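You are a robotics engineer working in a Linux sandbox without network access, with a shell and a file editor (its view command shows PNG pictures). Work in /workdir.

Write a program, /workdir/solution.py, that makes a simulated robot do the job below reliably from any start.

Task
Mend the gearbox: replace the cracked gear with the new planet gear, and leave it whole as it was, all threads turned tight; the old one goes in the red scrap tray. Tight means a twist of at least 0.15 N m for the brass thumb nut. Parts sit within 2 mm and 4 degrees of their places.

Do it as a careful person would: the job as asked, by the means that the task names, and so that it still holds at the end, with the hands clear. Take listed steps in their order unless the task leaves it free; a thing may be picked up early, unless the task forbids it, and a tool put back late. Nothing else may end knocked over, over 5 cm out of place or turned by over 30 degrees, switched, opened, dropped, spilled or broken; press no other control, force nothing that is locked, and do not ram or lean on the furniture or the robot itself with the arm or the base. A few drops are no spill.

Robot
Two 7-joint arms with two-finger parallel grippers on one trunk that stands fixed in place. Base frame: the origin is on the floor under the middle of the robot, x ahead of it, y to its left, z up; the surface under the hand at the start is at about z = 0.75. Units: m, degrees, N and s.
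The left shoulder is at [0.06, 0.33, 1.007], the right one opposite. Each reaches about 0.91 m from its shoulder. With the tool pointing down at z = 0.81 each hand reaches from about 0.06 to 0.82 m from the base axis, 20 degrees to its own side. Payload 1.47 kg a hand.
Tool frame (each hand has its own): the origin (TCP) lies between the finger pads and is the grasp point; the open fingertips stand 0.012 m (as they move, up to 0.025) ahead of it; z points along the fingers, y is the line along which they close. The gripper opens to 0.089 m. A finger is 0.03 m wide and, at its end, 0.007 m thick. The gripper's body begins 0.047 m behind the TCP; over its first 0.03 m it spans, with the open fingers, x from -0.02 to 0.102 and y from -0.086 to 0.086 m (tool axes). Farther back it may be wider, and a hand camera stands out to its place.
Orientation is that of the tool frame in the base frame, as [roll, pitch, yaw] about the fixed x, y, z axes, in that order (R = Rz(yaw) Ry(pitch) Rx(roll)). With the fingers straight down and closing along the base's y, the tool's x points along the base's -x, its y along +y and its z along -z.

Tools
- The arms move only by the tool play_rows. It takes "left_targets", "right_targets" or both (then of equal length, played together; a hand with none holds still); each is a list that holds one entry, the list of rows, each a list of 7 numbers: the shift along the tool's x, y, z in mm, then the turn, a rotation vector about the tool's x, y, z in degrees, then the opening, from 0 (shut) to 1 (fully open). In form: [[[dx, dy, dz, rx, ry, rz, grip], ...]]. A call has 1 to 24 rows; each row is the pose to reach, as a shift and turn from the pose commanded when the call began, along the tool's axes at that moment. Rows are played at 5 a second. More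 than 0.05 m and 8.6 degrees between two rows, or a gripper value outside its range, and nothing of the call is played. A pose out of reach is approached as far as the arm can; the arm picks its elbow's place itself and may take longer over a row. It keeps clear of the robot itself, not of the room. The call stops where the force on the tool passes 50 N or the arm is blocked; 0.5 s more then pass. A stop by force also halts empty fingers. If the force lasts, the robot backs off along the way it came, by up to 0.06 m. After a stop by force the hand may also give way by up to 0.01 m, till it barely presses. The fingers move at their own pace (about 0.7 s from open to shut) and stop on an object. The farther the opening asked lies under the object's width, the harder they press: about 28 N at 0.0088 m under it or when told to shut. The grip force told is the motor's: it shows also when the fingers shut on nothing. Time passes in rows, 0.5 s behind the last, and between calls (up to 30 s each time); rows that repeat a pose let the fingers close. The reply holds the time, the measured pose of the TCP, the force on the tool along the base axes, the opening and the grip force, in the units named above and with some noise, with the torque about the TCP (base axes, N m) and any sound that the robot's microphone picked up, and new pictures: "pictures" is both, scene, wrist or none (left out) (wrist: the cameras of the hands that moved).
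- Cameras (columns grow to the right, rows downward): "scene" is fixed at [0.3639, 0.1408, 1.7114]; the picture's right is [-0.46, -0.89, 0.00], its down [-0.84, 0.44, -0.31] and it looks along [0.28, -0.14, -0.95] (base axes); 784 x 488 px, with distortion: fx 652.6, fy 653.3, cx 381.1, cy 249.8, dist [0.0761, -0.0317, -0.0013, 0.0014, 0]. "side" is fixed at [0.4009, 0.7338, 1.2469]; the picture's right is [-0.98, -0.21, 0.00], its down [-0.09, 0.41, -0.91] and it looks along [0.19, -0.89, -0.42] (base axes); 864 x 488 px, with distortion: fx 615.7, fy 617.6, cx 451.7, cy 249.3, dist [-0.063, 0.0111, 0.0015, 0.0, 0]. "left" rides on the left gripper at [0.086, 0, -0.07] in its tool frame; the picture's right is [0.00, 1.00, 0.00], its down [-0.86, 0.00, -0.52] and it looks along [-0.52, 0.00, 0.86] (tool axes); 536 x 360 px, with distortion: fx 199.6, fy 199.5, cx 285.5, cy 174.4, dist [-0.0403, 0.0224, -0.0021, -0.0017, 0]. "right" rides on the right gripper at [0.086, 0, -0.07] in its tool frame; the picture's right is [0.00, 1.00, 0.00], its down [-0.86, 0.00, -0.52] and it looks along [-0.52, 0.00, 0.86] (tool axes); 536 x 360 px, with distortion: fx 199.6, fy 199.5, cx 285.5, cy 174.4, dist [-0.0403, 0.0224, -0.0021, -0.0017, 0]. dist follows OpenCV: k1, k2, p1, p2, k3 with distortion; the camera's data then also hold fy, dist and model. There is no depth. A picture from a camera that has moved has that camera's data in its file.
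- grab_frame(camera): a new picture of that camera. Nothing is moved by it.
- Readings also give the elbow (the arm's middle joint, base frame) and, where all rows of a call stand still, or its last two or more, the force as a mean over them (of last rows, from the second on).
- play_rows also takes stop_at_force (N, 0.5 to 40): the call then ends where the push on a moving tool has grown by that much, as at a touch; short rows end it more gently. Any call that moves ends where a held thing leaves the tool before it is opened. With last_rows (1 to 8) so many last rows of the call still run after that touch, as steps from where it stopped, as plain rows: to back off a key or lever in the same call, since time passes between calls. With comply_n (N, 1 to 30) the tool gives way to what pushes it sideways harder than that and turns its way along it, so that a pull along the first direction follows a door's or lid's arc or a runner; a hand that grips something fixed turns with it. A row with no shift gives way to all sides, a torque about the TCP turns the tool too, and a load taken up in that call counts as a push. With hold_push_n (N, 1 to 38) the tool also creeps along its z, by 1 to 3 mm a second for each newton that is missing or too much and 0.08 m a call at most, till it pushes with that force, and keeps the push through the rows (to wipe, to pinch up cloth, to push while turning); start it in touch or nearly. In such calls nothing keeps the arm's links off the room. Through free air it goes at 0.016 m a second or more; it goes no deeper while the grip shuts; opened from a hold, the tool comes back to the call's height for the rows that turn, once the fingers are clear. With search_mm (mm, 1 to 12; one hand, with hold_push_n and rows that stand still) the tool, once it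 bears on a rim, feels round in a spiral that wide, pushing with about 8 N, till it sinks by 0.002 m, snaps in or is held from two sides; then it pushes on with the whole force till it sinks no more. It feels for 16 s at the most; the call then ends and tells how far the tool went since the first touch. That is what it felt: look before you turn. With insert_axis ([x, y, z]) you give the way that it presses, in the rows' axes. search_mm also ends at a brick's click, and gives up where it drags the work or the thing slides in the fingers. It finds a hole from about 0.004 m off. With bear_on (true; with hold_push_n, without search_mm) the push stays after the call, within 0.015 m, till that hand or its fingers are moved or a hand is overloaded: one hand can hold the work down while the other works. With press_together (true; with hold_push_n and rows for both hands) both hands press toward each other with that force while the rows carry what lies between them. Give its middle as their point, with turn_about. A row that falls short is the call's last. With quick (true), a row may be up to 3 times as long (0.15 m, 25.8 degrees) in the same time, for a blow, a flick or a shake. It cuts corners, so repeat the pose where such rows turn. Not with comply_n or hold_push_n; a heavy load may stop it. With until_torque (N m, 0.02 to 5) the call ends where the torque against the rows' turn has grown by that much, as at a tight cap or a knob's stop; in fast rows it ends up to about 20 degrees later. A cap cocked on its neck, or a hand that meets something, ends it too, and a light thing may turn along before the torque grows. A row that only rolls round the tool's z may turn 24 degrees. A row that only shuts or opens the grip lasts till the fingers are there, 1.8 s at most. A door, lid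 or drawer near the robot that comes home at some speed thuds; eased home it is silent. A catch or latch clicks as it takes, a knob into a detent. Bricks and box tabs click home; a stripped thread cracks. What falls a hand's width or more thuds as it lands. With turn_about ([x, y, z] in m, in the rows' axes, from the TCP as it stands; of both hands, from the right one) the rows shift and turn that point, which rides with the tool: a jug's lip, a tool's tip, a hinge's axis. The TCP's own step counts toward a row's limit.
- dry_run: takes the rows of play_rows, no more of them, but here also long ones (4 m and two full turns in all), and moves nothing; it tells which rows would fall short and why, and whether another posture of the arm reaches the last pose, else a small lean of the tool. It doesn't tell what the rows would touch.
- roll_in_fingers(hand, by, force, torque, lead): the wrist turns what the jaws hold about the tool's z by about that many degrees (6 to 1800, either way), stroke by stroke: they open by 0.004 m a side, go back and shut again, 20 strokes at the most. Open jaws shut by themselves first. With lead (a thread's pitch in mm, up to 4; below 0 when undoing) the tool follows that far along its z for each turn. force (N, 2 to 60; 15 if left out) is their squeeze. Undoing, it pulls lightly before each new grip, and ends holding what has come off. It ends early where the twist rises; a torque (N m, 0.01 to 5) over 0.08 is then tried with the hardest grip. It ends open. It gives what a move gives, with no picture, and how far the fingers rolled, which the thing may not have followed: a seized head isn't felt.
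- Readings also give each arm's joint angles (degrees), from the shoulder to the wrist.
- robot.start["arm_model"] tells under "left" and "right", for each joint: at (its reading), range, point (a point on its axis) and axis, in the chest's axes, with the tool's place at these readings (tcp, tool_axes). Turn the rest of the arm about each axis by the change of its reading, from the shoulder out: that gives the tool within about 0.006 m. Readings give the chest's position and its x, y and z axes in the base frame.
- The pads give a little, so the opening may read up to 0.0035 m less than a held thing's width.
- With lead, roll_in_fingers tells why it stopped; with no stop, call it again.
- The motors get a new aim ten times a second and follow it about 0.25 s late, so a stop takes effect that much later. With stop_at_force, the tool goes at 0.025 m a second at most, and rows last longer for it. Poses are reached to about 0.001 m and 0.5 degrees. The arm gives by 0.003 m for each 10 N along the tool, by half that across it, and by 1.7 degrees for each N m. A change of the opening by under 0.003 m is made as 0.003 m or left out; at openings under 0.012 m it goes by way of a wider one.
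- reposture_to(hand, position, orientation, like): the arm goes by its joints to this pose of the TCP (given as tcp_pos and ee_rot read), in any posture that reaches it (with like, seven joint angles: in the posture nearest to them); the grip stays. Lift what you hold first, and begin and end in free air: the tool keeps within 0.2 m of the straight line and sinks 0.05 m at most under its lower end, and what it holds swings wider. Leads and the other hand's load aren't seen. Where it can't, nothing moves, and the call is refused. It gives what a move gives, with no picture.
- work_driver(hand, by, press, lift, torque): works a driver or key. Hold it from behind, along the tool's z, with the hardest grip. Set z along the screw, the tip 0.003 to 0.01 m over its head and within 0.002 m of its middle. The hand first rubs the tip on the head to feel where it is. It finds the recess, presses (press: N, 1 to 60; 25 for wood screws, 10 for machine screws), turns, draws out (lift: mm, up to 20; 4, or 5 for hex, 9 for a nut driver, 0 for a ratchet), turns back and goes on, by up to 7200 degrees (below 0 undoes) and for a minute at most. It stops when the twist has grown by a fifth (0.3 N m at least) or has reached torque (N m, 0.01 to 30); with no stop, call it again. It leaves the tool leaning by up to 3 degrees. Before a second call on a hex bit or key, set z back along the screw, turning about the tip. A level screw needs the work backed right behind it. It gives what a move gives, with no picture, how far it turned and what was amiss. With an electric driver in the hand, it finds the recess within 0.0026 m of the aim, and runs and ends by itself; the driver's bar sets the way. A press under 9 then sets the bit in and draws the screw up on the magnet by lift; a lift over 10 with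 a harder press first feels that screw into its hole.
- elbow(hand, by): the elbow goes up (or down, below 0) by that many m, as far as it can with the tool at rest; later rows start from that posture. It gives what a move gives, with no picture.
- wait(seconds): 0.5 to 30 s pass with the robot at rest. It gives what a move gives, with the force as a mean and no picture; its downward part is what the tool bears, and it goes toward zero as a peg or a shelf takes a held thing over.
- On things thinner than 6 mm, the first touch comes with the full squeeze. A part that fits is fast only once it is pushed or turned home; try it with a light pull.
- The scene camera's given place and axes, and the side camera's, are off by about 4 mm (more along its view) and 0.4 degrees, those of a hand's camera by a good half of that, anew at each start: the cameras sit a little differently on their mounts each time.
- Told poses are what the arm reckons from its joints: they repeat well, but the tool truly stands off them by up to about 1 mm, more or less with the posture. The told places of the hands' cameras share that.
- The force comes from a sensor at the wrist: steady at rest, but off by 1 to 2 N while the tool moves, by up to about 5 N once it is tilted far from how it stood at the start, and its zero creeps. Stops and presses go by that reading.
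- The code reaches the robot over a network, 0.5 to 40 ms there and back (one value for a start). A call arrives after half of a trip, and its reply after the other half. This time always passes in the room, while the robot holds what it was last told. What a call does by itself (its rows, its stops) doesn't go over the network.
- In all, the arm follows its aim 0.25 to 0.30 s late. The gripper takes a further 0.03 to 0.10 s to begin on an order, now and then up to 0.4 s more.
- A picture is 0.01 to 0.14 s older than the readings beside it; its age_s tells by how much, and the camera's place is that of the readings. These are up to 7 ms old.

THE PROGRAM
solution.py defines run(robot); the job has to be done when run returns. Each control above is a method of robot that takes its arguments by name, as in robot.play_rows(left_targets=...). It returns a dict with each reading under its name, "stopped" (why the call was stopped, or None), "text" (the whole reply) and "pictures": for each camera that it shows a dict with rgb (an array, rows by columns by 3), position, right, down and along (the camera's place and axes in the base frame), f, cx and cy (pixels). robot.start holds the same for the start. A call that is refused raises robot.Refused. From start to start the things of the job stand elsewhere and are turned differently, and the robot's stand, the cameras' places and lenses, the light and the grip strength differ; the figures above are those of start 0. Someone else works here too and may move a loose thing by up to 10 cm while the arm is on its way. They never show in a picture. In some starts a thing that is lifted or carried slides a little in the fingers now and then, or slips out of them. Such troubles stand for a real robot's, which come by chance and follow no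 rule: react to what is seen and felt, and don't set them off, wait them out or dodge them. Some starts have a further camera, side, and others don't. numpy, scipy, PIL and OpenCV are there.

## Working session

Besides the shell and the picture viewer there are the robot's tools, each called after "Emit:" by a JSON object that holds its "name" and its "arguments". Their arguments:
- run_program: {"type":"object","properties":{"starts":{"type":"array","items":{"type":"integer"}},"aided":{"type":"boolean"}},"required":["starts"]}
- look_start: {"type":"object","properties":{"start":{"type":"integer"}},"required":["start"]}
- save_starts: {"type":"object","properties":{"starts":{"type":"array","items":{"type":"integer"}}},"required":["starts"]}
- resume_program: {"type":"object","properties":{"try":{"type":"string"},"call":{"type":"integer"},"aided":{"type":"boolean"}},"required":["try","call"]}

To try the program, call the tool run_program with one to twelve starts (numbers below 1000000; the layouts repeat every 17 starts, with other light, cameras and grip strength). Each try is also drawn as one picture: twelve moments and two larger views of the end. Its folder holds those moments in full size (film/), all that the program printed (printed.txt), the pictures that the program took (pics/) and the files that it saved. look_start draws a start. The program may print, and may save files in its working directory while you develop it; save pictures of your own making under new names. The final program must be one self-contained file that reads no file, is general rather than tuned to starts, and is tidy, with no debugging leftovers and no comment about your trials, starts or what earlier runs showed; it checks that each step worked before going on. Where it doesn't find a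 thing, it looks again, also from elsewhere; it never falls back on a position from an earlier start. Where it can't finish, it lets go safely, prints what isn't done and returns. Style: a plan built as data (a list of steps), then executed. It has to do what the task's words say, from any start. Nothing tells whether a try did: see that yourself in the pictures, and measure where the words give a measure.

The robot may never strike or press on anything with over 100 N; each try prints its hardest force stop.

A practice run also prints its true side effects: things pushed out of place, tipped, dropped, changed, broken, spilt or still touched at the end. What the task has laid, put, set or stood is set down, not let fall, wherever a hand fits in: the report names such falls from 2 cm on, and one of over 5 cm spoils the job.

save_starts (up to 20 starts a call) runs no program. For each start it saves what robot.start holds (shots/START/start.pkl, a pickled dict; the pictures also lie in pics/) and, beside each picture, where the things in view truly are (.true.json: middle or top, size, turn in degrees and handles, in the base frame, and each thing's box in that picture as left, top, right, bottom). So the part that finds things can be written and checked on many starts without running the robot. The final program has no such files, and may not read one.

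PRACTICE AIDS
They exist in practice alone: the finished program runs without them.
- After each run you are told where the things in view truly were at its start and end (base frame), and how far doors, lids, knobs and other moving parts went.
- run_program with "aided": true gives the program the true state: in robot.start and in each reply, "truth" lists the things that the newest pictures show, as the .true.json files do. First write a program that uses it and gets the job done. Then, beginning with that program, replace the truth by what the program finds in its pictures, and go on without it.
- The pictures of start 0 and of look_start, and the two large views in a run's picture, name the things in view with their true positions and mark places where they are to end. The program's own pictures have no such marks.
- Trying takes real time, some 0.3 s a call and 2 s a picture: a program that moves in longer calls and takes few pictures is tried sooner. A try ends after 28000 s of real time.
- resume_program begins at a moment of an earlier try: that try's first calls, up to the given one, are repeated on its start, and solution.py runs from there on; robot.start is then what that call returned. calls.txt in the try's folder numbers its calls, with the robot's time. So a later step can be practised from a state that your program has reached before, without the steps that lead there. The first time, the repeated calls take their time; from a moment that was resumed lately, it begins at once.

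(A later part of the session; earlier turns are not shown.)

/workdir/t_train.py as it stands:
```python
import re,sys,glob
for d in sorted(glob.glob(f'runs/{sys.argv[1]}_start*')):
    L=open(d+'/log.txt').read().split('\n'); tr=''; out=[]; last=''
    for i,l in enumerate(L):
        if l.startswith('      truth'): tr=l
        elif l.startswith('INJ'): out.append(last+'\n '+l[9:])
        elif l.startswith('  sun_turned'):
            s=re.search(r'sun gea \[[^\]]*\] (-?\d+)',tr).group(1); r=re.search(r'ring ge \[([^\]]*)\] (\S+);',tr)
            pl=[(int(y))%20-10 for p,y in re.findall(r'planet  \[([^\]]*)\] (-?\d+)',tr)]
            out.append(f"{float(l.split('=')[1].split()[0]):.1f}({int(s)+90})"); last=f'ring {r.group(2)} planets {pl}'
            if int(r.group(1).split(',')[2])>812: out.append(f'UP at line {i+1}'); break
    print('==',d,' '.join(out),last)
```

Emit:
{"name": "run_program", "arguments": {"starts": [82,89,91,92,98], "aided": true}}

```text
start 82: the program ran to its end; ended at 703 s after 448 calls; force stops 0; side effects: none; picture: runs/036_start82/film.png
truly, at the start (base frame, m): sun gear middle [0.686, 0.08, 0.811], turned -90.0 degrees; planet gear middle [0.716, 0.08, 0.811], turned 10.0 degrees; planet gear middle [0.641, 0.215, 0.762], turned 39.0 degrees; planet gear middle [0.671, 0.054, 0.811], turned -110.0 degrees; ring gear middle [0.686, 0.08, 0.811], turned -90.0 degrees; gearbox cover middle [0.686, 0.08, 0.826], turned -90.0 degrees; brass thumb nut middle [0.716, 0.08, 0.837], turned -90.0 degrees; brass thumb nut middle [0.671, 0.106, 0.837], turned -90.0 degrees; brass thumb nut middle [0.671, 0.054, 0.837], turned -90.0 degrees; cracked gear middle [0.671, 0.106, 0.811], turned 130.0 degrees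; scrap top [0.683, -0.119, 0.756], turned 150.0 degrees; nozzle case middle [0.571, 0.415, 0.773], turned -90.0 degrees; glue stick middle [0.661, 0.415, 0.793], turned -90.0 degrees; grease pot middle [0.571, 0.495, 0.771], turned -90.0 degrees
truly, at the end (base frame, m): sun gear middle [0.686, 0.08, 0.811], turned -88.0 degrees; planet gear middle [0.716, 0.08, 0.811], turned 11.0 degrees; planet gear middle [0.671, 0.106, 0.811], turned 26.0 degrees; planet gear middle [0.671, 0.054, 0.811], turned -113.0 degrees; ring gear middle [0.686, 0.081, 0.811], turned -91.0 degrees; gearbox cover middle [0.686, 0.08, 0.826], turned -90.0 degrees; brass thumb nut middle [0.716, 0.21, 0.759], turned -92.0 degrees; brass thumb nut middle [0.587, 0.15, 0.759], turned -77.0 degrees; brass thumb nut middle [0.587, 0.01, 0.759], turned -131.0 degrees; cracked gear middle [0.683, -0.121, 0.766], turned 11.0 degrees; scrap top [0.683, -0.119, 0.756], turned 150.0 degrees; red scrap tray middle [0.683, -0.119, 0.763], turned 150.0 degrees; gearbox leaflet middle [0.949, -0.011, 0.885], turned -93.0 degrees; glue stick middle [0.661, 0.415, 0.793], turned -90.0 degrees; nozzle case middle [0.571, 0.415, 0.773], turned -90.0 degrees; cleaner bottle middle [0.661, 0.495, 0.8], turned -90.0 degrees
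the gearbox is mended
t=703 calls=448 right elbow min -0.3751

start 89: the program ran to its end; ended at 630 s after 399 calls; force stops 0; side effects: none; picture: runs/036_start89/film.png
truly, at the start (base frame, m): sun gear middle [0.636, -0.02, 0.811], turned -90.0 degrees; planet gear middle [0.666, -0.02, 0.811], turned 10.0 degrees; planet gear middle [0.585, -0.099, 0.762], turned 173.0 degrees; planet gear middle [0.621, -0.046, 0.811], turned -110.0 degrees; ring gear middle [0.636, -0.02, 0.811], turned -90.0 degrees; gearbox cover middle [0.636, -0.02, 0.826], turned -90.0 degrees; brass thumb nut middle [0.666, -0.02, 0.837], turned -90.0 degrees; brass thumb nut middle [0.621, 0.006, 0.837], turned -90.0 degrees; brass thumb nut middle [0.621, -0.046, 0.837], turned -90.0 degrees; cracked gear middle [0.621, 0.006, 0.811], turned 130.0 degrees; scrap top [0.766, -0.19, 0.756], turned -90.0 degrees; nozzle case middle [0.521, 0.315, 0.773], turned -90.0 degrees; glue stick middle [0.611, 0.315, 0.793], turned -90.0 degrees
truly, at the end (base frame, m): sun gear middle [0.636, -0.02, 0.811], turned -87.0 degrees; planet gear middle [0.666, -0.02, 0.811], turned 11.0 degrees; planet gear middle [0.621, 0.006, 0.811], turned 65.0 degrees; planet gear middle [0.621, -0.045, 0.811], turned -113.0 degrees; ring gear middle [0.636, -0.019, 0.811], turned -91.0 degrees; gearbox cover middle [0.636, -0.02, 0.826], turned -90.0 degrees; brass thumb nut middle [0.525, -0.059, 0.759], turned -70.0 degrees; brass thumb nut middle [0.535, 0.051, 0.759], turned -68.0 degrees; brass thumb nut middle [0.525, -0.13, 0.759], turned -76.0 degrees; cracked gear middle [0.765, -0.187, 0.766], turned 87.0 degrees; scrap top [0.766, -0.19, 0.756], turned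 -90.0 degrees; red scrap tray middle [0.766, -0.19, 0.763], turned -90.0 degrees; gearbox leaflet middle [0.93, -0.056, 0.885], turned -92.0 degrees; glue stick middle [0.611, 0.315, 0.793], turned -90.0 degrees; nozzle case middle [0.521, 0.315, 0.773], turned -90.0 degrees; grease pot middle [0.521, 0.395, 0.771], turned -90.0 degrees
the gearbox is mended
t=630 calls=399 right elbow min -0.4731

start 91: the program ran to its end; ended at 728 s after 480 calls; force stops 0; side effects: none; picture: runs/036_start91/film.png
truly, at the start (base frame, m): sun gear middle [0.586, 0.08, 0.811], turned -90.0 degrees; planet gear middle [0.616, 0.08, 0.811], turned 10.0 degrees; planet gear middle [0.551, -0.126, 0.762], turned 149.0 degrees; planet gear middle [0.571, 0.054, 0.811], turned -110.0 degrees; ring gear middle [0.586, 0.08, 0.811], turned -90.0 degrees; gearbox cover middle [0.586, 0.08, 0.826], turned -90.0 degrees; brass thumb nut middle [0.616, 0.08, 0.837], turned -90.0 degrees; brass thumb nut middle [0.571, 0.106, 0.837], turned -90.0 degrees; brass thumb nut middle [0.571, 0.054, 0.837], turned -90.0 degrees; cracked gear middle [0.571, 0.106, 0.811], turned 130.0 degrees; scrap top [0.69, 0.083, 0.756], turned 80.0 degrees; nozzle case middle [0.471, 0.415, 0.773], turned -90.0 degrees; glue stick middle [0.561, 0.415, 0.793], turned -90.0 degrees; grease pot middle [0.471, 0.495, 0.771], turned -90.0 degrees; red scrap tray middle [0.69, 0.083, 0.763], turned 80.0 degrees; cleaner bottle middle [0.561, 0.495, 0.8], turned -90.0 degrees
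truly, at the end (base frame, m): sun gear middle [0.586, 0.08, 0.811], turned -89.0 degrees; planet gear middle [0.616, 0.08, 0.811], turned 10.0 degrees; planet gear middle [0.571, 0.106, 0.811], turned 170.0 degrees; planet gear middle [0.571, 0.055, 0.811], turned -113.0 degrees; ring gear middle [0.585, 0.081, 0.811], turned -91.0 degrees; gearbox cover middle [0.586, 0.08, 0.826], turned -90.0 degrees; brass thumb nut middle [0.637, 0.2, 0.759], turned -113.0 degrees; brass thumb nut middle [0.487, 0.141, 0.759], turned -82.0 degrees; brass thumb nut middle [0.487, 0.011, 0.759], turned -116.0 degrees; cracked gear middle [0.691, 0.082, 0.766], turned 36.0 degrees; scrap top [0.69, 0.083, 0.756], turned 80.0 degrees; red scrap tray middle [0.69, 0.083, 0.763], turned 80.0 degrees; gearbox leaflet middle [0.853, 0.092, 0.885], turned -92.0 degrees; glue stick middle [0.561, 0.415, 0.793], turned -90.0 degrees; cleaner bottle middle [0.561, 0.495, 0.8], turned -90.0 degrees
the gearbox is mended
t=728 calls=480 right elbow min -0.3779

start 92: the program ran to its end; ended at 902 s after 563 calls; force stops 0; side effects: none; picture: runs/036_start92/film.png
truly, at the start (base frame, m): sun gear middle [0.636, 0.03, 0.811], turned -90.0 degrees; planet gear middle [0.666, 0.03, 0.811], turned 10.0 degrees; planet gear middle [0.749, -0.088, 0.762], turned -171.0 degrees; planet gear middle [0.621, 0.004, 0.811], turned -110.0 degrees; ring gear middle [0.636, 0.03, 0.811], turned -90.0 degrees; gearbox cover middle [0.636, 0.03, 0.826], turned -90.0 degrees; brass thumb nut middle [0.666, 0.03, 0.837], turned -90.0 degrees; brass thumb nut middle [0.621, 0.056, 0.837], turned -90.0 degrees; brass thumb nut middle [0.621, 0.004, 0.837], turned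 -90.0 degrees; cracked gear middle [0.621, 0.056, 0.811], turned 130.0 degrees; scrap top [0.62, -0.134, 0.756], turned 148.0 degrees; nozzle case middle [0.521, 0.365, 0.773], turned -90.0 degrees; glue stick middle [0.611, 0.365, 0.793], turned -90.0 degrees; grease pot middle [0.521, 0.445, 0.771], turned -90.0 degrees; cleaner bottle middle [0.611, 0.445, 0.8], turned -90.0 degrees; red scrap tray middle [0.62, -0.134, 0.763], turned 148.0 degrees
truly, at the end (base frame, m): sun gear middle [0.636, 0.03, 0.811], turned -91.0 degrees; planet gear middle [0.666, 0.03, 0.811], turned 12.0 degrees; planet gear middle [0.621, 0.056, 0.811], turned -149.0 degrees; planet gear middle [0.621, 0.004, 0.811], turned -112.0 degrees; ring gear middle [0.635, 0.03, 0.811], turned -90.0 degrees; gearbox cover middle [0.636, 0.03, 0.826], turned -90.0 degrees; brass thumb nut middle [0.686, 0.15, 0.759], turned -100.0 degrees; brass thumb nut middle [0.536, 0.09, 0.759], turned -83.0 degrees; brass thumb nut middle [0.536, -0.04, 0.759], turned -113.0 degrees; cracked gear middle [0.619, -0.135, 0.766], turned 10.0 degrees; scrap top [0.62, -0.134, 0.756], turned 148.0 degrees; red scrap tray middle [0.62, -0.134, 0.763], turned 148.0 degrees; gearbox leaflet middle [0.907, 0.069, 0.885], turned -86.0 degrees; glue stick middle [0.611, 0.365, 0.793], turned -90.0 degrees; nozzle case middle [0.521, 0.365, 0.773], turned -90.0 degrees
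trying again: the fingers did not get hold of the new gear
the gearbox is mended
t=902 calls=563 right elbow min -0.4061

start 98: the program ran to its end; ended at 728 s after 471 calls; force stops 0; side effects: none; picture: runs/036_start98/film.png
truly, at the start (base frame, m): sun gear middle [0.586, -0.02, 0.811], turned -90.0 degrees; planet gear middle [0.616, -0.02, 0.811], turned 10.0 degrees; planet gear middle [0.426, -0.091, 0.76], turned 101.0 degrees; planet gear middle [0.571, -0.046, 0.811], turned -110.0 degrees; ring gear middle [0.586, -0.02, 0.811], turned -90.0 degrees; gearbox cover middle [0.586, -0.02, 0.826], turned -90.0 degrees; brass thumb nut middle [0.616, -0.02, 0.837], turned -90.0 degrees; brass thumb nut middle [0.571, 0.006, 0.837], turned -90.0 degrees; brass thumb nut middle [0.571, -0.046, 0.837], turned -90.0 degrees; cracked gear middle [0.571, 0.006, 0.811], turned 130.0 degrees; scrap top [0.543, 0.101, 0.756], turned -17.0 degrees; red scrap tray middle [0.543, 0.101, 0.763], turned -17.0 degrees; nozzle case middle [0.471, 0.315, 0.773], turned -90.0 degrees; glue stick middle [0.561, 0.315, 0.793], turned -90.0 degrees; grease pot middle [0.471, 0.395, 0.771], turned -90.0 degrees
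truly, at the end (base frame, m): sun gear middle [0.586, -0.02, 0.811], turned -91.0 degrees; planet gear middle [0.616, -0.02, 0.811], turned 12.0 degrees; planet gear middle [0.571, 0.006, 0.811], turned 110.0 degrees; planet gear middle [0.571, -0.046, 0.811], turned -112.0 degrees; ring gear middle [0.586, -0.019, 0.811], turned -91.0 degrees; gearbox cover middle [0.586, -0.02, 0.826], turned -90.0 degrees; brass thumb nut middle [0.647, 0.101, 0.759], turned -92.0 degrees; brass thumb nut middle [0.436, 0.101, 0.757], turned -67.0 degrees; brass thumb nut middle [0.486, -0.12, 0.759], turned -74.0 degrees; cracked gear middle [0.546, 0.099, 0.766], turned 95.0 degrees; scrap top [0.543, 0.101, 0.756], turned -17.0 degrees; red scrap tray middle [0.543, 0.101, 0.763], turned -17.0 degrees; gearbox leaflet middle [0.855, -0.002, 0.885], turned -81.0 degrees; glue stick middle [0.561, 0.315, 0.793], turned -90.0 degrees; nozzle case middle [0.471, 0.315, 0.773], turned -90.0 degrees; cleaner bottle middle [0.561, 0.395, 0.8], turned -90.0 degrees
the gearbox is mended
t=728 calls=471 right elbow min -0.393
```

```bash
cd /workdir && python3 t_train.py 036; grep -n "until_torque\|stopped" runs/036_start82/log.txt | tail -30
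```

```text
== runs/036_start82 
 turn [6] -6.3(-6) -1.5(-1) ring -89/0 planets [4, 1, 0]
 turn [-6] 3.7(4) 2.6(3) ring -90/0 planets [1, -2, -2]
 turn [10] -8.6(-8) -1.4(-1) ring -89/0 planets [4, 1, 0]
 turn [-12, -12] 26.6(27) 17.8(18) 3.2(4) 0.8(1) ring -91/0 planets [-2, 0, -4]
 turn [5] -2.4(-1) ring -90/0 planets [1, 4, -2]
 turn [-8] 1.5(2) 1.5(2) ring -91/0 planets [1, -4, -3]
== runs/036_start89 
 turn [6] -6.8(-6) -2.2(-2) ring -90/0 planets [3, 1, -1]
 turn [-6] 2.2(2) ring -91/0 planets [1, -5, -3]
 turn [10] -4.2(-4) -3.9(-4) 0.3(0) ring -90/0 planets [3, -1, -1]
 turn [-12, -12] 27.1(27) 18.8(19) 7.1(7) 1.1(1) ring -91/0 planets [-1, 0, -4]
 turn [5] -2.3(-2) ring -90/0 planets [1, 4, -2]
 turn [-8] 2.5(3) 2.5(3) ring -91/0 planets [1, -5, -3]
== runs/036_start91 
 turn [6] -3.6(-3) -2.7(-2) ring -90/0 planets [2, 1, -1]
 turn [-6] 1.1(1) ring -90/0 planets [2, -3, -3]
 turn [10] -8.8(-9) -3.2(-3) -2.6(-2) ring -90/0 planets [4, 0, 0]
 turn [-12, -12] 27.4(27) 20.0(20) 7.8(8) -1.8(-2) ring -90/0 planets [0, 1, -3]
 turn [5] -6.0(-6) -4.4(-4) 0.7(1) ring -90/0 planets [2, -1, -1]
 turn [-8] 5.1(5) 3.9(4) 0.3(1) 0.3(1) ring -91/0 planets [0, 0, -3]
== runs/036_start92 
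 turn [6] -4.6(-4) -3.3(-3) 1.6(2) ring -90/0 planets [2, -1, -1]
 turn [-6] 6.5(7) 3.6(4) 0.7(1) ring -90/0 planets [0, 0, -3]
 turn [10] -11.2(-11) -4.1(-4) -0.5(-1) ring -90/0 planets [3, -1, 0]
 turn [-12, -12] 29.2(29) 21.1(22) 5.6(6) -0.4(0) ring -90/0 planets [0, 2, -2]
 turn [5] -7.9(-7) -2.9(-3) ring -89/0 planets [4, 2, 1]
 turn [-8] 4.5(5) 4.1(4) -1.3(-1) -1.3(-1) ring -90/0 planets [2, 1, -2]
== runs/036_start98 
 turn [6] -1.2(-1) ring -89/0 planets [2, 4, 0]
 turn [-6] 0.9(1) ring -90/0 planets [2, -3, -2]
 turn [10] -6.0(-6) -3.1(-3) 0.6(0) ring -90/0 planets [3, -1, -2]
 turn [-12, -12] 28.6(28) 19.8(20) 7.3(7) -1.6(-2) ring -90/0 planets [0, 2, -2]
 turn [5] -8.6(-9) -1.8(-2) ring -90/0 planets [4, 1, 1]
 turn [-8] 6.8(7) 3.6(3) -3.4(-4) -0.6(-1) -0.5(-1) ring -91/0 planets [2, 0, -2]
31:    #19 t30 play l n16 [0.0, -0.1, 15.9, 0.0, 0.0, -0.0, 0.0] -> [670.9, 105.7, 869.6] [179.8, 0.0, -170.2] F[-0.3, 0.1, 0.7] T0.0 w0.0 j[2, 45, 28, 74, -21, 67, -139] stop_at_force=2.5 || stopped in row 10 (left hand): the force on the tool changed by as much as was asked; the commanded pose now lies on the row's line, as far along as the tool got
129:    #81 t126 play l n17 [0.0, 0.0, 17.0, -0.0, 0.0, 0.0, 0.0] -> [716.2, 209.1, 780.5] [-179.9, -0.1, 120.2] F[-0.4, 0.3, 0.8] T0.01 w22.8 j[22, 53, -18, 71, 17, 59, 122] stop_at_force=2.5 || stopped in row 11 (left hand): the force on the tool changed by as much as was asked; the commanded pose now lies on the row's line, as far along as the tool got
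195:    #137 t217 play l n18 [-0.0, -0.0, 17.4, -0.0, -0.0, 0.0, 0.0] -> [587.0, 149.2, 780.4] [-179.8, -0.2, 135.0] F[-0.5, 0.0, 0.4] T0.01 w22.8 j[39, 33, -22, 107, 18, 44, 142] stop_at_force=2.5 || stopped in row 13 (left hand): the force on the tool changed by as much as was asked; the commanded pose now lies on the row's line, as far along as the tool got
260:    #192 t302 play l n17 [0.0, -0.1, 17.0, -0.0, -0.0, 0.0, 0.0] -> [586.9, 9.1, 780.2] [-179.9, -0.2, 80.1] F[0.1, 0.3, 0.7] T0.01 w22.8 j[51, 44, -25, 89, 22, 52, 99] stop_at_force=2.5 || stopped in row 10 (left hand): the force on the tool changed by as much as was asked; the commanded pose now lies on the row's line, as far along as the tool got
274:    #203 t320 play l n16 [0.0, -0.0, 15.4, 0.0, 0.0, -0.0, 0.0] -> [511.3, 74.7, 776.9] [179.9, 0.1, 169.9] F[-0.1, 0.2, 0.9] T0.01 w16.8 j[10, 27, 20, 117, -15, 38, -150] stop_at_force=2.5 || stopped in row 14 (left hand): the force on the tool changed by as much as was asked; the commanded pose now lies on the row's line, as far along as the tool got
304:    #223 t361 play l n13 [0.1, -0.0, 13.4, -0.0, 0.1, 0.0, 0.0] -> [507.8, 186.4, 786.9] [-179.9, 0.0, -55.1] F[0.0, 0.1, 0.6] T0.0 w17.6 j[-7, 19, 25, 128, -14, 35, -27] stop_at_force=2.5 || stopped in row 12 (left hand): the force on the tool changed by as much as was asked; the commanded pose now lies on the row's line, as far along as the tool got
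333:    #243 t398 play r n13 [0.3, -0.3, 13.9, -0.0, 0.0, -0.0, 0.0] -> [684.4, -116.4, 795.2] [180.0, 0.0, 80.2] F[0.0, -0.2, 0.2] T0.01 w18.0 j[10, 49, 12, 74, -11, 58, -56] stop_at_force=2.5 || stopped in row 7 (right hand): the force on the tool changed by as much as was asked; the commanded pose now lies on the row's line, as far along as the tool got
364:    #259 t427 play l n11 [-0.0, -0.2, 10.9, 0.0, 0.0, -0.0, 0.3] -> [642.8, 211.5, 787.2] [179.8, 0.1, -50.6] F[0.0, 0.4, 0.7] T0.0 w28.8 j[4, 37, 9, 96, -7, 47, -34] stop_at_force=2.5 || stopped in row 6 (left hand): the force on the tool changed by as much as was asked; the commanded pose now lies on the row's line, as far along as the tool got
379:    #267 t436 play l n14 [-0.1, 0.2, 14.2, -0.0, 0.0, 0.0, 0.0] -> [671.7, 103.7, 853.0] [-179.9, -0.1, -60.0] F[0.9, 0.3, 0.1] T0.01 w18.0 j[12, 43, 12, 75, -10, 63, -35] stop_at_force=2.5 || stopped in row 10 (left hand): the force on the tool changed by as much as was asked; the commanded pose now lies on the row's line, as far along as the tool got
382:    #270 t458 play l n7 [0.1, 0.0, 6.0, -0.0, -0.2, -0.0, 0.3] -> [672.0, 105.4, 836.5] [180.0, -0.1, -58.5] F[-0.1, 0.2, 1.5] T0.0 w24.8 j[12, 44, 12, 76, -9, 61, -33] stop_at_force=2.5 || stopped in row 3 (left hand): the force on the tool changed by as much as was asked; the commanded pose now lies on the row's line, as far along as the tool got
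404:    #288 t481 play l n7 [0.0, 0.0, -0.0, 0.0, 0.0, 6.7, 0.0] -> [672.1, 103.0, 838.5] [179.9, 0.1, -63.4] F[0.2, 0.2, 0.2] T0.01 w18.0 j[12, 44, 13, 75, -10, 62, -38] until_torque=0.1 turn_about=[-0.002460289534796496, -0.0007847763701421482, 0.0]
405:    #289 t482 play l n3 [0.0, 0.0, -0.0, 0.0, 0.0, -2.5, 0.0] -> [672.1, 103.1, 838.5] [179.9, 0.1, -61.0] F[0.1, 0.1, 0.2] T0.01 w18.0 j[12, 44, 12, 75, -10, 62, -36] until_torque=0.1 turn_about=[-0.002460289534796496, -0.0007847763701421482, 0.0]
434:    #313 t513 play l n5 [0.0, 0.0, -0.0, 0.0, 0.0, -4.9, 0.0] -> [672.5, 103.2, 838.3] [-179.8, -0.1, -57.5] F[0.3, 0.2, 0.3] T0.0 w18.0 j[11, 44, 13, 76, -10, 61, -32] until_torque=0.1 turn_about=[-0.002842485225109214, -0.0002531271400181628, 0.0]
435:    #314 t514 play l n3 [0.0, 0.0, -0.0, 0.0, 0.0, 2.5, 0.0] -> [672.5, 103.2, 838.3] [-179.8, -0.1, -59.8] F[-0.1, 0.5, 0.1] T0.0 w18.0 j[11, 44, 14, 76, -11, 61, -34] until_torque=0.1 turn_about=[-0.002842485225109214, -0.0002531271400181628, 0.0]
464:    #338 t548 play l n9 [0.0, 0.0, -0.0, 0.0, 0.0, 8.2, 0.0] -> [672.2, 102.9, 838.3] [-180.0, 0.1, -64.2] F[-0.1, 0.6, 0.0] T0.01 w18.0 j[11, 44, 13, 75, -11, 62, -38] until_torque=0.1 turn_about=[-0.002737504575495256, -0.00038568584125155776, 0.0]
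465:    #339 t549 play l n3 [0.0, 0.0, -0.0, 0.0, 0.0, -2.5, 0.0] -> [672.2, 102.9, 838.1] [180.0, 0.1, -61.4] F[0.3, 0.6, -0.1] T0.0 w18.0 j[12, 44, 13, 75, -10, 62, -36] until_torque=0.1 turn_about=[-0.002737504575495256, -0.00038568584125155776, 0.0]
501:    #370 t592 play l n12 [0.0, 0.0, -0.0, 0.0, 0.0, -12.0, 0.0] -> [673.1, 102.9, 838.0] [179.9, 0.0, -54.2] F[-0.1, 0.4, 0.0] T-0.01 w18.0 j[12, 44, 13, 75, -10, 62, -29] until_torque=0.1 turn_about=[-0.003216091655882457, -5.689904207316796e-05, 0.0]
502:    #371 t593 play l n3 [0.0, 0.0, -0.0, 0.0, 0.0, 2.5, 0.0] -> [673.0, 102.9, 838.0] [180.0, 0.0, -56.5] F[0.1, 0.3, 0.0] T0.01 w18.0 j[12, 44, 13, 75, -10, 62, -31] until_torque=0.1 turn_about=[-0.003216091655882457, -5.689904207316796e-05, 0.0]
516:    #383 t610 play l n12 [0.0, 0.0, -0.0, 0.0, 0.0, -12.0, 0.0] -> [672.9, 103.4, 838.6] [-180.0, 0.0, -54.0] F[0.2, 0.8, 0.0] T0.0 w18.0 j[11, 44, 14, 75, -11, 62, -28] until_torque=0.1 turn_about=[-0.002937572408596341, 3.3617110489084833e-06, 0.0]
517:    #384 t611 play l n3 [0.0, 0.0, -0.0, 0.0, 0.0, 2.5, 0.0] -> [672.9, 103.2, 838.8] [180.0, 0.0, -56.6] F[-0.2, 0.5, -0.1] T0.0 w18.0 j[10, 44, 15, 75, -12, 62, -30] until_torque=0.1 turn_about=[-0.002937572408596341, 3.3617110489084833e-06, 0.0]
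531:    #396 t627 play l n5 [0.0, 0.0, -0.0, 0.0, 0.0, -4.6, 0.0] -> [672.4, 103.2, 838.3] [-179.9, 0.0, -58.0] F[0.0, 0.2, 0.0] T0.0 w18.0 j[10, 44, 16, 75, -13, 62, -31] until_torque=0.1 turn_about=[-0.002732837134880592, -0.0002121734981835547, 0.0]
532:    #397 t628 play l n3 [0.0, 0.0, -0.0, 0.0, 0.0, 2.5, 0.0] -> [672.2, 103.0, 838.3] [-179.9, 0.0, -60.0] F[-0.2, 0.6, 0.0] T0.0 w18.0 j[9, 45, 16, 75, -13, 62, -33] until_torque=0.1 turn_about=[-0.002732837134880592, -0.0002121734981835547, 0.0]
584:    #434 t681 play l n11 [0.0, 0.1, 11.0, -0.0, 0.0, 0.0, 0.3] -> [510.2, 74.5, 775.1] [-179.8, 0.1, 169.9] F[0.4, 0.2, 0.0] T0.0 w26.8 j[-10, 33, 41, 116, -32, 42, -139] stop_at_force=2.5 || stopped in row 9 (left hand): the force on the tool changed by as much as was asked; the commanded pose now lies on the row's line, as far along as the tool got
597:    #442 t693 play l n12 [0.1, 0.1, 11.7, 0.0, -0.0, 0.0, 0.0] -> [711.9, 80.0, 849.5] [179.8, 0.0, 180.0] F[0.3, 0.5, 0.1] T-0.01 w16.8 j[6, 60, 34, 50, -30, 76, -148] stop_at_force=2.5 || stopped in row 12 (left hand): the force on the tool changed by as much as was asked; the commanded pose now lies on the row's line, as far along as the tool got
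602:    #447 t702 play l n13 [-0.3, -0.1, 12.5, -0.0, 0.1, 0.1, 0.0] -> [685.7, 79.9, 854.7] [-179.7, 0.0, -180.0] F[0.1, 0.7, 0.6] T-0.01 w0.0 j[2, 53, 36, 64, -29, 71, -145] stop_at_force=4 || stopped in row 13 (left hand): the force on the tool changed by as much as was asked; the commanded pose now lies on the row's line, as far along as the tool got
```

```bash
cd /workdir && cat src/10_view.py src/20_find.py
```

```text
# ---------------------------------------------------------------- pictures

def unit(degrees):
    """The level unit vector at that heading."""
    a = np.radians(degrees)
    return np.array([np.cos(a), np.sin(a), 0.0])


def spokes(count):
    """Level unit vectors at even steps round the circle."""
    angles = np.arange(count) * 2 * np.pi / count
    return np.stack([np.cos(angles), np.sin(angles), np.zeros(count)], -1)


def heading(v):
    return float(np.degrees(np.arctan2(v[1], v[0])))


def wrap(angle, period=360.0):
    return (angle + period / 2) % period - period / 2


def apart(a, b):
    """Distance between two points as seen from above."""
    return float(np.hypot(a[0] - b[0], a[1] - b[1]))


def at(point, z):
    return np.array([point[0], point[1], z], float)


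def without_cast(rgb):
    """The picture with its grey things made neutral."""
    high, low = rgb.max(-1), rgb.min(-1)
    grey = rgb[(high - low < 0.25 * high) & (high > 40) & (high < 240)]
    if len(grey) < 1000:
        return rgb
    cast = np.median(grey / grey.mean(-1, keepdims=True), 0)
    return (rgb / cast).clip(0, 255).astype(np.float32)


def painted(rgb, paint):
    """How well each pixel fits the paint, from 0 to 1."""
    hue, spread, least = paint
    h, s, v = cv2.split(cv2.cvtColor(rgb / 255, cv2.COLOR_RGB2HSV))
    return (2 * (1.25 - abs(wrap(h - hue)) / spread)).clip(0, 1) * (10 * (s - least)).clip(0, 1) * (v > 0.07)


def glaring(rgb):
    """How far each pixel is bleached by a lamp's reflection, from 0 to 1."""
    return ((np.median(rgb, -1) - 190) / 30).clip(0, 1)


def brightness(rgb):
    return np.log(rgb.mean(-1) + 8)


def morph(image, operation, radius, shape=cv2.MORPH_ELLIPSE):
    return cv2.morphologyEx(image, operation, cv2.getStructuringElement(shape, (2 * int(radius) + 1,) * 2))


class View:
    """A picture with its camera; `mount` corrects the camera's told place and axes."""

    def __init__(self, picture, mount=None):
        self.picture = picture
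        self.rgb = without_cast(np.asarray(picture["rgb"], np.float32))
        self.bench_grey = np.median(self.rgb[:len(self.rgb) // 2].mean(-1))
        self.focal = np.array([picture["f"], picture.get("fy", picture["f"])], float)
        self.middle = np.array([picture["cx"], picture["cy"]], float)
        self.dist = np.array(picture.get("dist", np.zeros(5)), float)
        self.told_place = np.array(picture["position"], float)
        self.told_axes = np.array([picture[k] for k in ("right", "down", "along")], float).T
        self.remount(np.zeros(6) if mount is None else mount)

    def remount(self, mount):
        self.place = self.told_place + self.told_axes @ mount[:3]
        self.axes = self.told_axes @ Rotation.from_rotvec(mount[3:]).as_matrix()

    def project(self, points):
        q = (np.asarray(points, float) - self.place) @ self.axes
        depth = np.maximum(q[..., 2], 1e-4)
        x, y = np.clip(q[..., 0] / depth, -2, 2), np.clip(q[..., 1] / depth, -2, 2)
        k1, k2, p1, p2, k3 = self.dist
        r2 = x * x + y * y
        radial = 1 + r2 * (k1 + r2 * (k2 + r2 * k3))
        u = x * radial + 2 * p1 * x * y + p2 * (r2 + 2 * x * x)
        v = y * radial + p1 * (r2 + 2 * y * y) + 2 * p2 * x * y
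        return np.stack([u, v], -1) * self.focal + self.middle

    def sample(self, points):
        """Colours at a 2-D array of points in space, and which of them are in the picture."""
        uv = self.project(points).astype(np.float32)
        rows, cols = self.rgb.shape[:2]
        seen = (uv[..., 0] > 1) & (uv[..., 0] < cols - 2) & (uv[..., 1] > 1) & (uv[..., 1] < rows - 2)
        colours = cv2.remap(self.rgb, uv[..., 0], uv[..., 1], cv2.INTER_CUBIC, borderMode=cv2.BORDER_REPLICATE)
        return np.clip(colours, 0, 255), seen

    def clear(self, points):
        """Which points lie in the part of a hand camera's picture that the wide open fingers leave free."""
        across, down, along = np.moveaxis((points - self.place) @ self.axes, -1, 0)
        return down < np.where(abs(across) < 0.3 * along, 0.6, 0.17) * along

    def plan(self, centre, half, step):
        """The level plane through `centre`, redrawn as from straight above."""
        return Plan(self, np.asarray(centre, float), half, step)

    def around(self, centre, radii, count=72):
        """Colours on level circles about `centre`: one row for each heading."""
        return self.sample(centre + spokes(count)[:, None] * np.asarray(radii)[None, :, None])


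class Plan:
    """A top view: columns run along x, rows along y."""

    def __init__(self, view, centre, half, step):
        ticks = np.arange(-round(half / step), round(half / step) + 1) * step
        self.step = step
        self.points = centre + np.stack([*np.meshgrid(ticks, ticks), np.zeros((len(ticks),) * 2)], -1)
        self.rgb, self.seen = view.sample(self.points)

    def kernel(self, reach):
        """Coordinates of a square filter that reaches so far from its middle."""
        ticks = np.arange(-np.ceil(reach / self.step), np.ceil(reach / self.step) + 1) * self.step
        return np.meshgrid(ticks, ticks)

    def mean(self, image, mask):
        return cv2.filter2D(image.astype(np.float32), -1, (mask / mask.sum()).astype(np.float32))

    def band(self, image, inner, outer):
        """Mean of `image` over a ring about each point."""
        r = np.hypot(*self.kernel(outer))
        return self.mean(image, (r >= inner) & (r <= outer))

    def peaks(self, score, least, spacing, most=8):
        score, found = np.where(self.seen, score, -np.inf), []
        while len(found) < most and score.max() > least:
            index = np.unravel_index(np.argmax(score), score.shape)
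            found.append(self.points[index].copy())
            score[np.linalg.norm(self.points - found[-1], axis=-1) < spacing] = -np.inf
        return found

# ---------------------------------------------------------------- measuring in a picture

def find_hole(view, guess, radius, reach, face, rim=2.0):
    """The middle of a dark round hole in a level face, within `reach` of `guess`; None if there is none.

    `face` tells how well colours fit that face, which reaches `rim` times as far out as the hole.
    """
    plan = view.plan(guess, reach + (rim + 0.5) * radius, radius / 10)
    light = brightness(plan.rgb)
    x, y = plan.kernel(rim * radius)
    r, bearing = np.hypot(x, y), np.arctan2(y, x)
    border = (r > 1.25 * radius) & (r < rim * radius)
    sides = [plan.mean(light, border & (np.cos(bearing - a) > 0.7)) for a in np.arange(6) * np.pi / 3]
    darker = np.sort(sides, 0)[:3].mean(0) - plan.band(light, 0, 0.8 * radius)
    darker *= (plan.mean(face(plan.rgb), border) > 0.5) & (np.linalg.norm(plan.points - guess, axis=-1) < reach)
    for middle in plan.peaks(darker, 0.2, 1.0, most=1):
        middle, size = fit_edge(view, middle, radius)
        if 0.6 < size < 1.42:
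            return middle
    return None


def fit_edge(view, centre, radius):
    """The circle of about that radius along which the brightness rises outward: its middle, and its size in radii."""
    radii, count = radius * np.linspace(0.4, 1.6, 25), 48
    for _ in range(3):
        rise = np.diff(view.around(centre, radii, count)[0].mean(-1), axis=1).clip(0) ** 2 + 1e-9
        edge = rise @ (radii[1:] + radii[:-1]) / 2 / rise.sum(1)
        weight = np.sqrt(rise.sum(1) / np.median(rise.sum(1))).clip(0, 1)
        fit = least_squares(lambda q: weight * (spokes(count)[:, :2] @ q[:2] + q[2] - edge / radius), [0, 0, 1],
                            loss="soft_l1", f_scale=0.05)
        centre = centre + [*fit.x[:2] * radius, 0]
    return centre, fit.x[2]


def ripple(values, order, weight=1.0):
    """Heading and strength of the pattern that repeats `order` times in values taken round a circle."""
    weight = weight * np.ones(len(values))
    turns = np.exp(2j * np.pi * order * np.arange(len(values)) / len(values))
    wave = np.average((values - np.average(values, weights=weight)) * turns, weights=weight)
    return float(np.degrees(np.angle(wave)) / order), float(abs(wave))


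def studs_of(centre, turn, scale=1.0):
    return [centre + scale * STUD_CIRCLE * unit(turn + 120 * k) for k in range(3)]


def ears_heading(views, centre):
    """Heading of the ring gear's ears: roughly from their colour, then from the holes in them."""
    top, green = centre + UP * RING_TOP, partial(painted, paint=GREEN)
    circles = [view.around(top, [0.069, 0.071]) for view in views]
    rough = ripple(sum((green(rgb) * seen).mean(1) for rgb, seen in circles), 2)[0]
    holes = [find_hole(view, top + EAR_CIRCLE * unit(rough + side), EAR_HOLE, 0.006, green) for view in views for side in (0, 180)]
    return rough + np.median([wrap(heading(hole - top) - rough, 180) for hole in holes if hole is not None] or [0])


def calibrate(sightings, top, turn, height_doubt):
    """Fit a hand camera's mount and the gearbox's place to the nuts' holes, seen from several sides.

    `sightings` holds (view, number of the nut, pixel). Returns the mount, the point amid the nuts' tops,
    the first nut's heading and the worst miss in pixels.
    """
    def misses(q):
        studs, pixels = studs_of(q[6:9], q[9]), []
        for view, k, seen in sightings:
            view.remount(q[:6])
            pixels.append((view.project(studs[k]) - seen) / 0.3)
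        return np.concatenate([*pixels, q[:3] / 0.003, q[3:6] / np.radians(0.25), [(q[8] - top[2]) / height_doubt]])

    fit = least_squares(misses, [*np.zeros(6), *top, turn], x_scale=[0.001] * 9 + [1.0])
    return fit.x[:6], fit.x[6:9], float(fit.x[9]), 0.3 * abs(fit.fun[:-7]).max()
```

```bash
cd /workdir && cat src/30_parts.py
```

```text
# ---------------------------------------------------------------- the parts

Drum = namedtuple("Drum", "radius low high inner off heading", defaults=(0.0, 0.0, 0.0))


@lru_cache(maxsize=None)
def surface(drums, step):
    """Points about `step` apart on upright cylinders or tubes, each `off` the origin at its heading."""
    def ticks(first, last):
        return np.linspace(first, last, int((last - first) / step) + 2)

    points = []
    for radius, low, high, inner, off, bearing in drums:
        profile = {(r, z) for z in (low, high) for r in ticks(inner, radius)}
        profile |= {(r, z) for r in (inner, radius) for z in ticks(low, high) if r}
        points += [r * spokes(int(2 * np.pi * r / step) + 1) + UP * z + off * unit(bearing) for r, z in sorted(profile)]
    return np.vstack(points)


class Part:
    """A loose part: `place` is the middle of its underside, `turn` the heading of a tooth, spoke or long side.

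    `hints` gives places where a wide picture may show it; `measure` gives place and turn from a close one.
    """
    radius = height = width = opening = bore = 0.0
    drums = ()          # its shape, with the bulk of it first
    ledge = 0.0         # height of what lies under the fingertips beside the grip
    clearance = 0.002   # how far the fingertips stay above that
    grip_circle = 0.0   # how far from its middle it is gripped
    slack = 0.12        # more opening for the hand whose camera's mount has not been measured

    def __init__(self, name, paint):
        self.name, self.paint, self.place, self.turn = name, paint, None, 0.0
        self.tilt = Rotation.identity()
        self.seat = None        # where it belongs in the gearbox
        self.fitted = False
        self.fallen = False     # it fell from some height and has not been set down since
        self.astray = False     # it may lie anywhere and anyhow
        self.covered = False    # astray, and not to be had while the cover is on
        self.pinched = []       # since it went astray: yaw and lean of each pinch, and how upright it then lay
        self.swing = 35.0       # the roll of the wrist with which it is best picked up

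    @property
    def axis(self):
        return self.tilt.apply(UP)

    def tipped(self, yaw):
        """By how much its top is tipped toward a heading."""
        return float(np.degrees(np.arctan2(self.axis @ unit(yaw), self.axis[2])))

    def lay(self, place, rotation):
        """Note a pose that may be any way up."""
        self.place, self.tilt = place, Rotation.align_vectors([rotation.apply(UP)], [UP])[0]
        self.turn = heading((self.tilt.inv() * rotation).apply(unit(0)))

    def stand(self, place, fitted=False):
        self.place, self.tilt, self.fitted = place, Rotation.identity(), fitted
        self.astray, self.covered, self.pinched = False, False, []

    def tried(self, yaw, lean):
        """How many pinches with that lean have left it lying as it does; those with that yaw count twice."""
        return sum(1 + (abs(wrap(yaw - old_yaw)) < 18) for old_yaw, old_lean, upright in self.pinched
                   if abs(lean - old_lean) < 12 and abs(upright - self.axis[2]) < 0.3)

    def posed(self, points):
        return self.place + (self.tilt * Rotation.from_euler("z", self.turn, degrees=True)).apply(points)

    def points(self, step=0.004):
        return self.posed(surface(self.drums, step))

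    def confirm(self, views):
        """Put right what the outline of a fallen part leaves in doubt."""

    def put_lean(self, upright, leans):
        """The lean, out of a range, at which to let go of the part, given the lean at which it would be upright."""
        return np.clip(upright, *leans)

    def handles(self):
        """The pieces by which it can be gripped after a fall."""
        return self.drums

    def grips(self):
        """Each way to take the part: the hand's yaw, the point under the fingertips, and how much worse it is."""
        return [(yaw, self.place, 0) for yaw in range(0, 360, 10)]

    def measure_held(self, view, place, turn):
        """Place and turn of the part in the hand, given where it is thought to be; None if it does not show there."""
        return self.measure(view, place, 0.007)

    def hints(self, view, centre, half):
        plan = view.plan(centre + UP * 0.7 * self.height, half, 0.002)
        colour = self.colour(plan.rgb) * plan.seen
        score = plan.band(colour, 0.3 * self.radius, 0.8 * self.radius) - plan.band(
            colour, self.radius + 0.008, self.radius + 0.014)
        return [at(point, centre[2]) for point in plan.peaks(score, 0.3, 1.8 * self.radius)]


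class Nut(Part):
    radius, height, width, opening, bore = NUT_RADIUS, NUT_HEIGHT, 2 * NUT_RADIUS, 0.40, NUT_HOLE
    drums = (Drum(NUT_RADIUS, COLLAR_HEIGHT, NUT_HEIGHT), Drum(COLLAR_RADIUS, 0, COLLAR_HEIGHT))
    clearance = 0.0035

    @staticmethod
    def colour(rgb):
        """Brass, or the glare of its polished face."""
        return np.maximum(painted(rgb, BRASS), glaring(rgb))

    def measure(self, view, guess, reach):
        hole = find_hole(view, guess + UP * self.height, NUT_HOLE, reach, self.colour, rim=3.0)
        return None if hole is None else (hole - UP * self.height, 0.0)

    def confirm(self, views):
        """A nut that lies flat has much the same outline either way up; but on its head, its far edge seems nearer its hole."""
        middle, radii, edges = self.posed(UP * self.height / 2), np.linspace(0.0045, 0.0135, 19), []
        for view in views if abs(self.axis[2]) > 0.94 else []:
            hole = find_hole(view, middle + UP * self.height / 2, NUT_HOLE, 0.004, self.colour, rim=3.0)
            if hole is not None:
                away = spokes(72) @ unit(heading(hole - view.place)) > 0.96
                rgb = view.around(hole, radii)[0][away].mean(0)
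                edges.append(radii[1 + np.argmax(np.linalg.norm(rgb[2:] - rgb[:-2], axis=1))])
        if edges and (np.median(edges) > 0.01) != (self.axis[2] > 0):
            self.lay(2 * middle - self.place, self.tilt * Rotation.from_euler("x", np.pi))


class Gear(Part):
    radius, height, width, opening, bore = GEAR_RADIUS, GEAR_HEIGHT, 2 * HUB_RADIUS, 0.33, BORE_RADIUS
    ledge = TEETH_HEIGHT
    drums = (Drum(GEAR_RADIUS, 0, TEETH_HEIGHT), Drum(HUB_RADIUS, TEETH_HEIGHT, GEAR_HEIGHT))
    PITCH, PROPPED = 360 / GEAR_TEETH, 134

    def __init__(self, name, paint):
        super().__init__(name, paint)
        self.mesh = 0.0         # angle from the hand's yaw to a tooth that the gearbox wants
        self.set_back = 0.003   # the hub is held off the fingers' middle, so that they clear the ring gear

    def colour(self, rgb):
        if self.paint != PALE:
            return painted(rgb, ORANGE)
        low, high = rgb.min(-1), rgb.max(-1)
        return (low > 0.65 * high) * (low / np.percentile(low, 40).clip(15) - 1).clip(0, 1) ** 0.5

    def face(self, rgb):
        if self.paint == PALE:
            return 1.0 * (rgb.min(-1) > 0.6 * rgb.max(-1))
        return np.maximum(painted(rgb, WARM), glaring(rgb))

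    def teeth(self, view, place):
        """Heading of a tooth, from the gear's outline; in a slanting view, from the side that faces the camera."""
        edges = [view.around(place + UP * z, np.linspace(0.0178, 0.0192, 4), 8 * GEAR_TEETH)[0] for z in (0, TEETH_HEIGHT)]
        tooth = np.min([((rgb[..., 0] - rgb[..., 1]) / (rgb[..., 0] + 25)).clip(0).mean(1) for rgb in edges], 0)
        slanting = apart(view.place, place) > 0.4 * (view.place[2] - place[2])
        off = abs(wrap(np.arange(len(tooth)) * 360 / len(tooth) - heading(view.place - place)))
        return ripple(tooth, GEAR_TEETH, (1 - off / 40).clip(0) if slanting else 1.0)[0]

    def measure(self, view, guess, reach):
        bore = find_hole(view, guess + UP * self.height, BORE_RADIUS, reach, self.face, rim=1.9)
        return None if bore is None else (bore - UP * self.height, self.teeth(view, bore - UP * self.height))

    def put_lean(self, upright, leans):
        """On its edge it would topple; if it cannot be righted at once, it is left propped on its hub."""
        left = upright - np.clip(upright, *leans)
        return np.clip(upright - np.sign(left) * self.PROPPED * (abs(left) > 60), *leans)

    def on_pin(self):
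        """Whether it lies so close to its stud that the stud must pass through its bore."""
        disc = self.posed(UP * TEETH_HEIGHT / 2)
        return self.seat is not None and apart(disc, self.seat) < 0.006 and disc[2] < self.seat[2] + STUD_TOP - PLATE_TOP

    def grips(self):
        yaws = self.turn - self.mesh + self.PITCH * np.arange(GEAR_TEETH)
        return [(yaw, self.place - more * self.set_back * unit(yaw), 2 * (more - 1)) for yaw in yaws for more in (1, 2.5)]


class Cover(Part):
    radius, height, width, opening, bore = RING_RADIUS, COVER_HEIGHT, BOSS_WIDTH, 0.30, BORE_RADIUS
    bosses = tuple(Drum(BOSS_WIDTH / 2, 0, COVER_HEIGHT, 0, STUD_CIRCLE, bearing) for bearing in (0, 120, 240))
    drums = (Drum(RING_RADIUS, 0, COVER_HEIGHT, COVER_INNER), *bosses,
             *[Drum(SPOKE_WIDTH / 2, 0, COVER_HEIGHT, 0, off, bearing)
               for off in (0.004, 0.011, 0.018, 0.042) for bearing in (0, 120, 240)])
    grip_circle, slack = 0.026, 0.0

    @staticmethod
    def colour(rgb):
        return painted(rgb, BLUE)

    def hints(self, view, centre, half, step=0.002):
        plan = view.plan(centre + UP * self.height, half + 0.075, step)
        blue = self.colour(plan.rgb) * plan.seen
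        score = plan.band(blue, COVER_INNER, self.radius) - plan.band(blue, 0.064, 0.072) - 0.4 * plan.band(blue, 0.016, 0.04)
        score *= np.linalg.norm(plan.points - at(centre, plan.points[0, 0, 2]), axis=-1) < 1.42 * half
        return [at(point, centre[2]) for point in plan.peaks(score, 0.3, 0.1)]

    def measure(self, view, guess, reach):
        for place in self.hints(view, guess, reach, 0.001)[:1]:
            top = place + UP * self.height
            blue = self.colour(view.around(top, np.linspace(0.016, 0.042, 8))[0]).mean(1)
            turn = self.turn + wrap(ripple(blue, 3)[0] - self.turn, 120)
            return self.by_holes(view, place, turn) or (place, turn)
        return None

    def measure_held(self, view, place, turn):
        """From the two holes away from the fingers; how far apart they seem tells how much the cover sags."""
        wanted = sorted(studs_of(place + UP * self.height, turn), key=lambda point: apart(point, view.place))[:2]
        holes = [find_hole(view, point, COVER_HOLE, 0.005, self.colour, rim=2.6) for point in wanted]
        if any(hole is None for hole in holes):
            return None
        one, other = view.place + (holes - view.place) * apart(*wanted) / apart(*holes)
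        twist, sag = wrap(heading(one - other) - heading(wanted[0] - wanted[1])), wanted[0][2] - one[2]
        ahead = unit(heading(place - np.mean(wanted, 0)) + twist)
        tipped = -np.degrees(sag / (self.grip_circle + STUD_CIRCLE / 2))
        middle = (one + other) / 2 + STUD_CIRCLE / 2 * (ahead - UP * np.radians(tipped))
        down = -UP - ahead * np.radians(tipped)
        return (middle + self.height * down, turn + twist, tipped) if abs(tipped) < 10 else None

    def lay(self, place, rotation):
        """It looks the same with either face up, and after each third of a turn."""
        if rotation.apply(UP)[2] < 0:
            place, rotation = place + rotation.apply(UP * self.height), rotation * Rotation.from_euler("x", np.pi)
        before = self.turn
        super().lay(place, rotation)
        self.turn = before + wrap(self.turn - before, 120)

    def by_holes(self, view, place, turn):
        """Place and turn from the holes for the studs, or None if fewer than two of them show."""
        wanted = np.array(studs_of(place + UP * self.height, turn))
        holes = [find_hole(view, point, COVER_HOLE, 0.005, self.colour, rim=2.6) for point in wanted]
        pairs = [(k, hole) for k, hole in enumerate(holes) if hole is not None]
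        if len(pairs) < 2:
            return None
        fit = least_squares(lambda q: np.concatenate([(studs_of(at(q, 0), q[2])[k] - hole)[:2] * 1000 for k, hole in pairs]),
                            [*place[:2], turn], x_scale=[0.001, 0.001, 1])
        return (at(fit.x, place[2]), float(fit.x[2])) if abs(fit.fun).max() < 0.8 else None

    def grips(self):
        return [(yaw, self.place + self.grip_circle * unit(yaw), 0) for yaw in self.turn + np.array([0, 120, 240])]

    def handles(self):
        rim = (RING_RADIUS - COVER_INNER) / 2
        return [*self.bosses, *[Drum(rim, 0, COVER_HEIGHT, 0, RING_RADIUS - rim, bearing) for bearing in range(0, 360, 30)]]


class Tray(Part):
    radius, height = np.hypot(*TRAY_SIZE) / 2, TRAY_HEIGHT

    def patches(self, view, centre, half, paint):
        """The patches of that paint, largest first: area, middle, heading of the long side, and lengths of the sides."""
        plan = view.plan(centre + UP * self.height, half, 0.002)
        red = morph(((painted(plan.rgb, paint) > 0.5) & plan.seen).astype(np.uint8), cv2.MORPH_OPEN, 1, cv2.MORPH_RECT)
        outlines = cv2.findContours(red, cv2.RETR_EXTERNAL, cv2.CHAIN_APPROX_SIMPLE)[0]
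        for outline in sorted(outlines, key=cv2.contourArea, reverse=True):
            middle, sides, angle = cv2.minAreaRect(outline)
            yield (cv2.contourArea(outline) * plan.step ** 2, at(plan.points[0, 0, :2] + np.array(middle) * plan.step, centre[2]),
                   angle + 90 * (sides[1] > sides[0]), (np.sort(sides)[::-1] + 1) * plan.step)

    def hints(self, view, centre, half):
        return [middle for area, middle, _, _ in self.patches(view, centre, half, RED) if area > 0.2 * np.prod(TRAY_SIZE)]

    def measure(self, view, guess, reach):
        """Glare may bleach the tray, so pink will do where red gives no patch of its size."""
        for paint in (RED, PINK):
            for _, middle, turn, sides in self.patches(view, guess, reach + 0.09, paint):
                if abs(sides - TRAY_SIZE).max() < 0.012:
                    return middle, turn
        return None

    def inside(self, points):
        x, y = (abs((points - self.place) @ unit(self.turn + a)) for a in (0, 90))
        return (x < TRAY_SIZE[0] / 2 - 0.004) & (y < TRAY_SIZE[1] / 2 - 0.004) & (points[..., 2] < self.place[2] + self.height)

    def holds(self, view, part):
        """Whether the tray's floor shows a patch that is not red, as large as that part."""
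        plan = view.plan(self.place + UP * 0.01, self.radius, 0.001)
        inside = self.inside(plan.points) & plan.seen
        pale = (plan.rgb.min(-1) > 0.6 * plan.rgb.max(-1)) & (plan.rgb.min(-1) > 1.5 * np.median(plan.rgb.min(-1)[inside]))
        return (pale & inside).sum() * plan.step ** 2 > 0.3 * np.pi * part.radius ** 2

    def points(self, step=0.004):
        long, short = np.diag([*TRAY_SIZE, 0])[:2] / 2
        rim = [side * a + f * b for a, b in ((long, short), (short, long)) for side in (-1, 1)
               for f in np.linspace(-1, 1, int(TRAY_SIZE[0] / step) + 2)]
        return self.posed(np.vstack([rim + UP * z for z in np.linspace(0, self.height, int(self.height / step) + 2)]))
```

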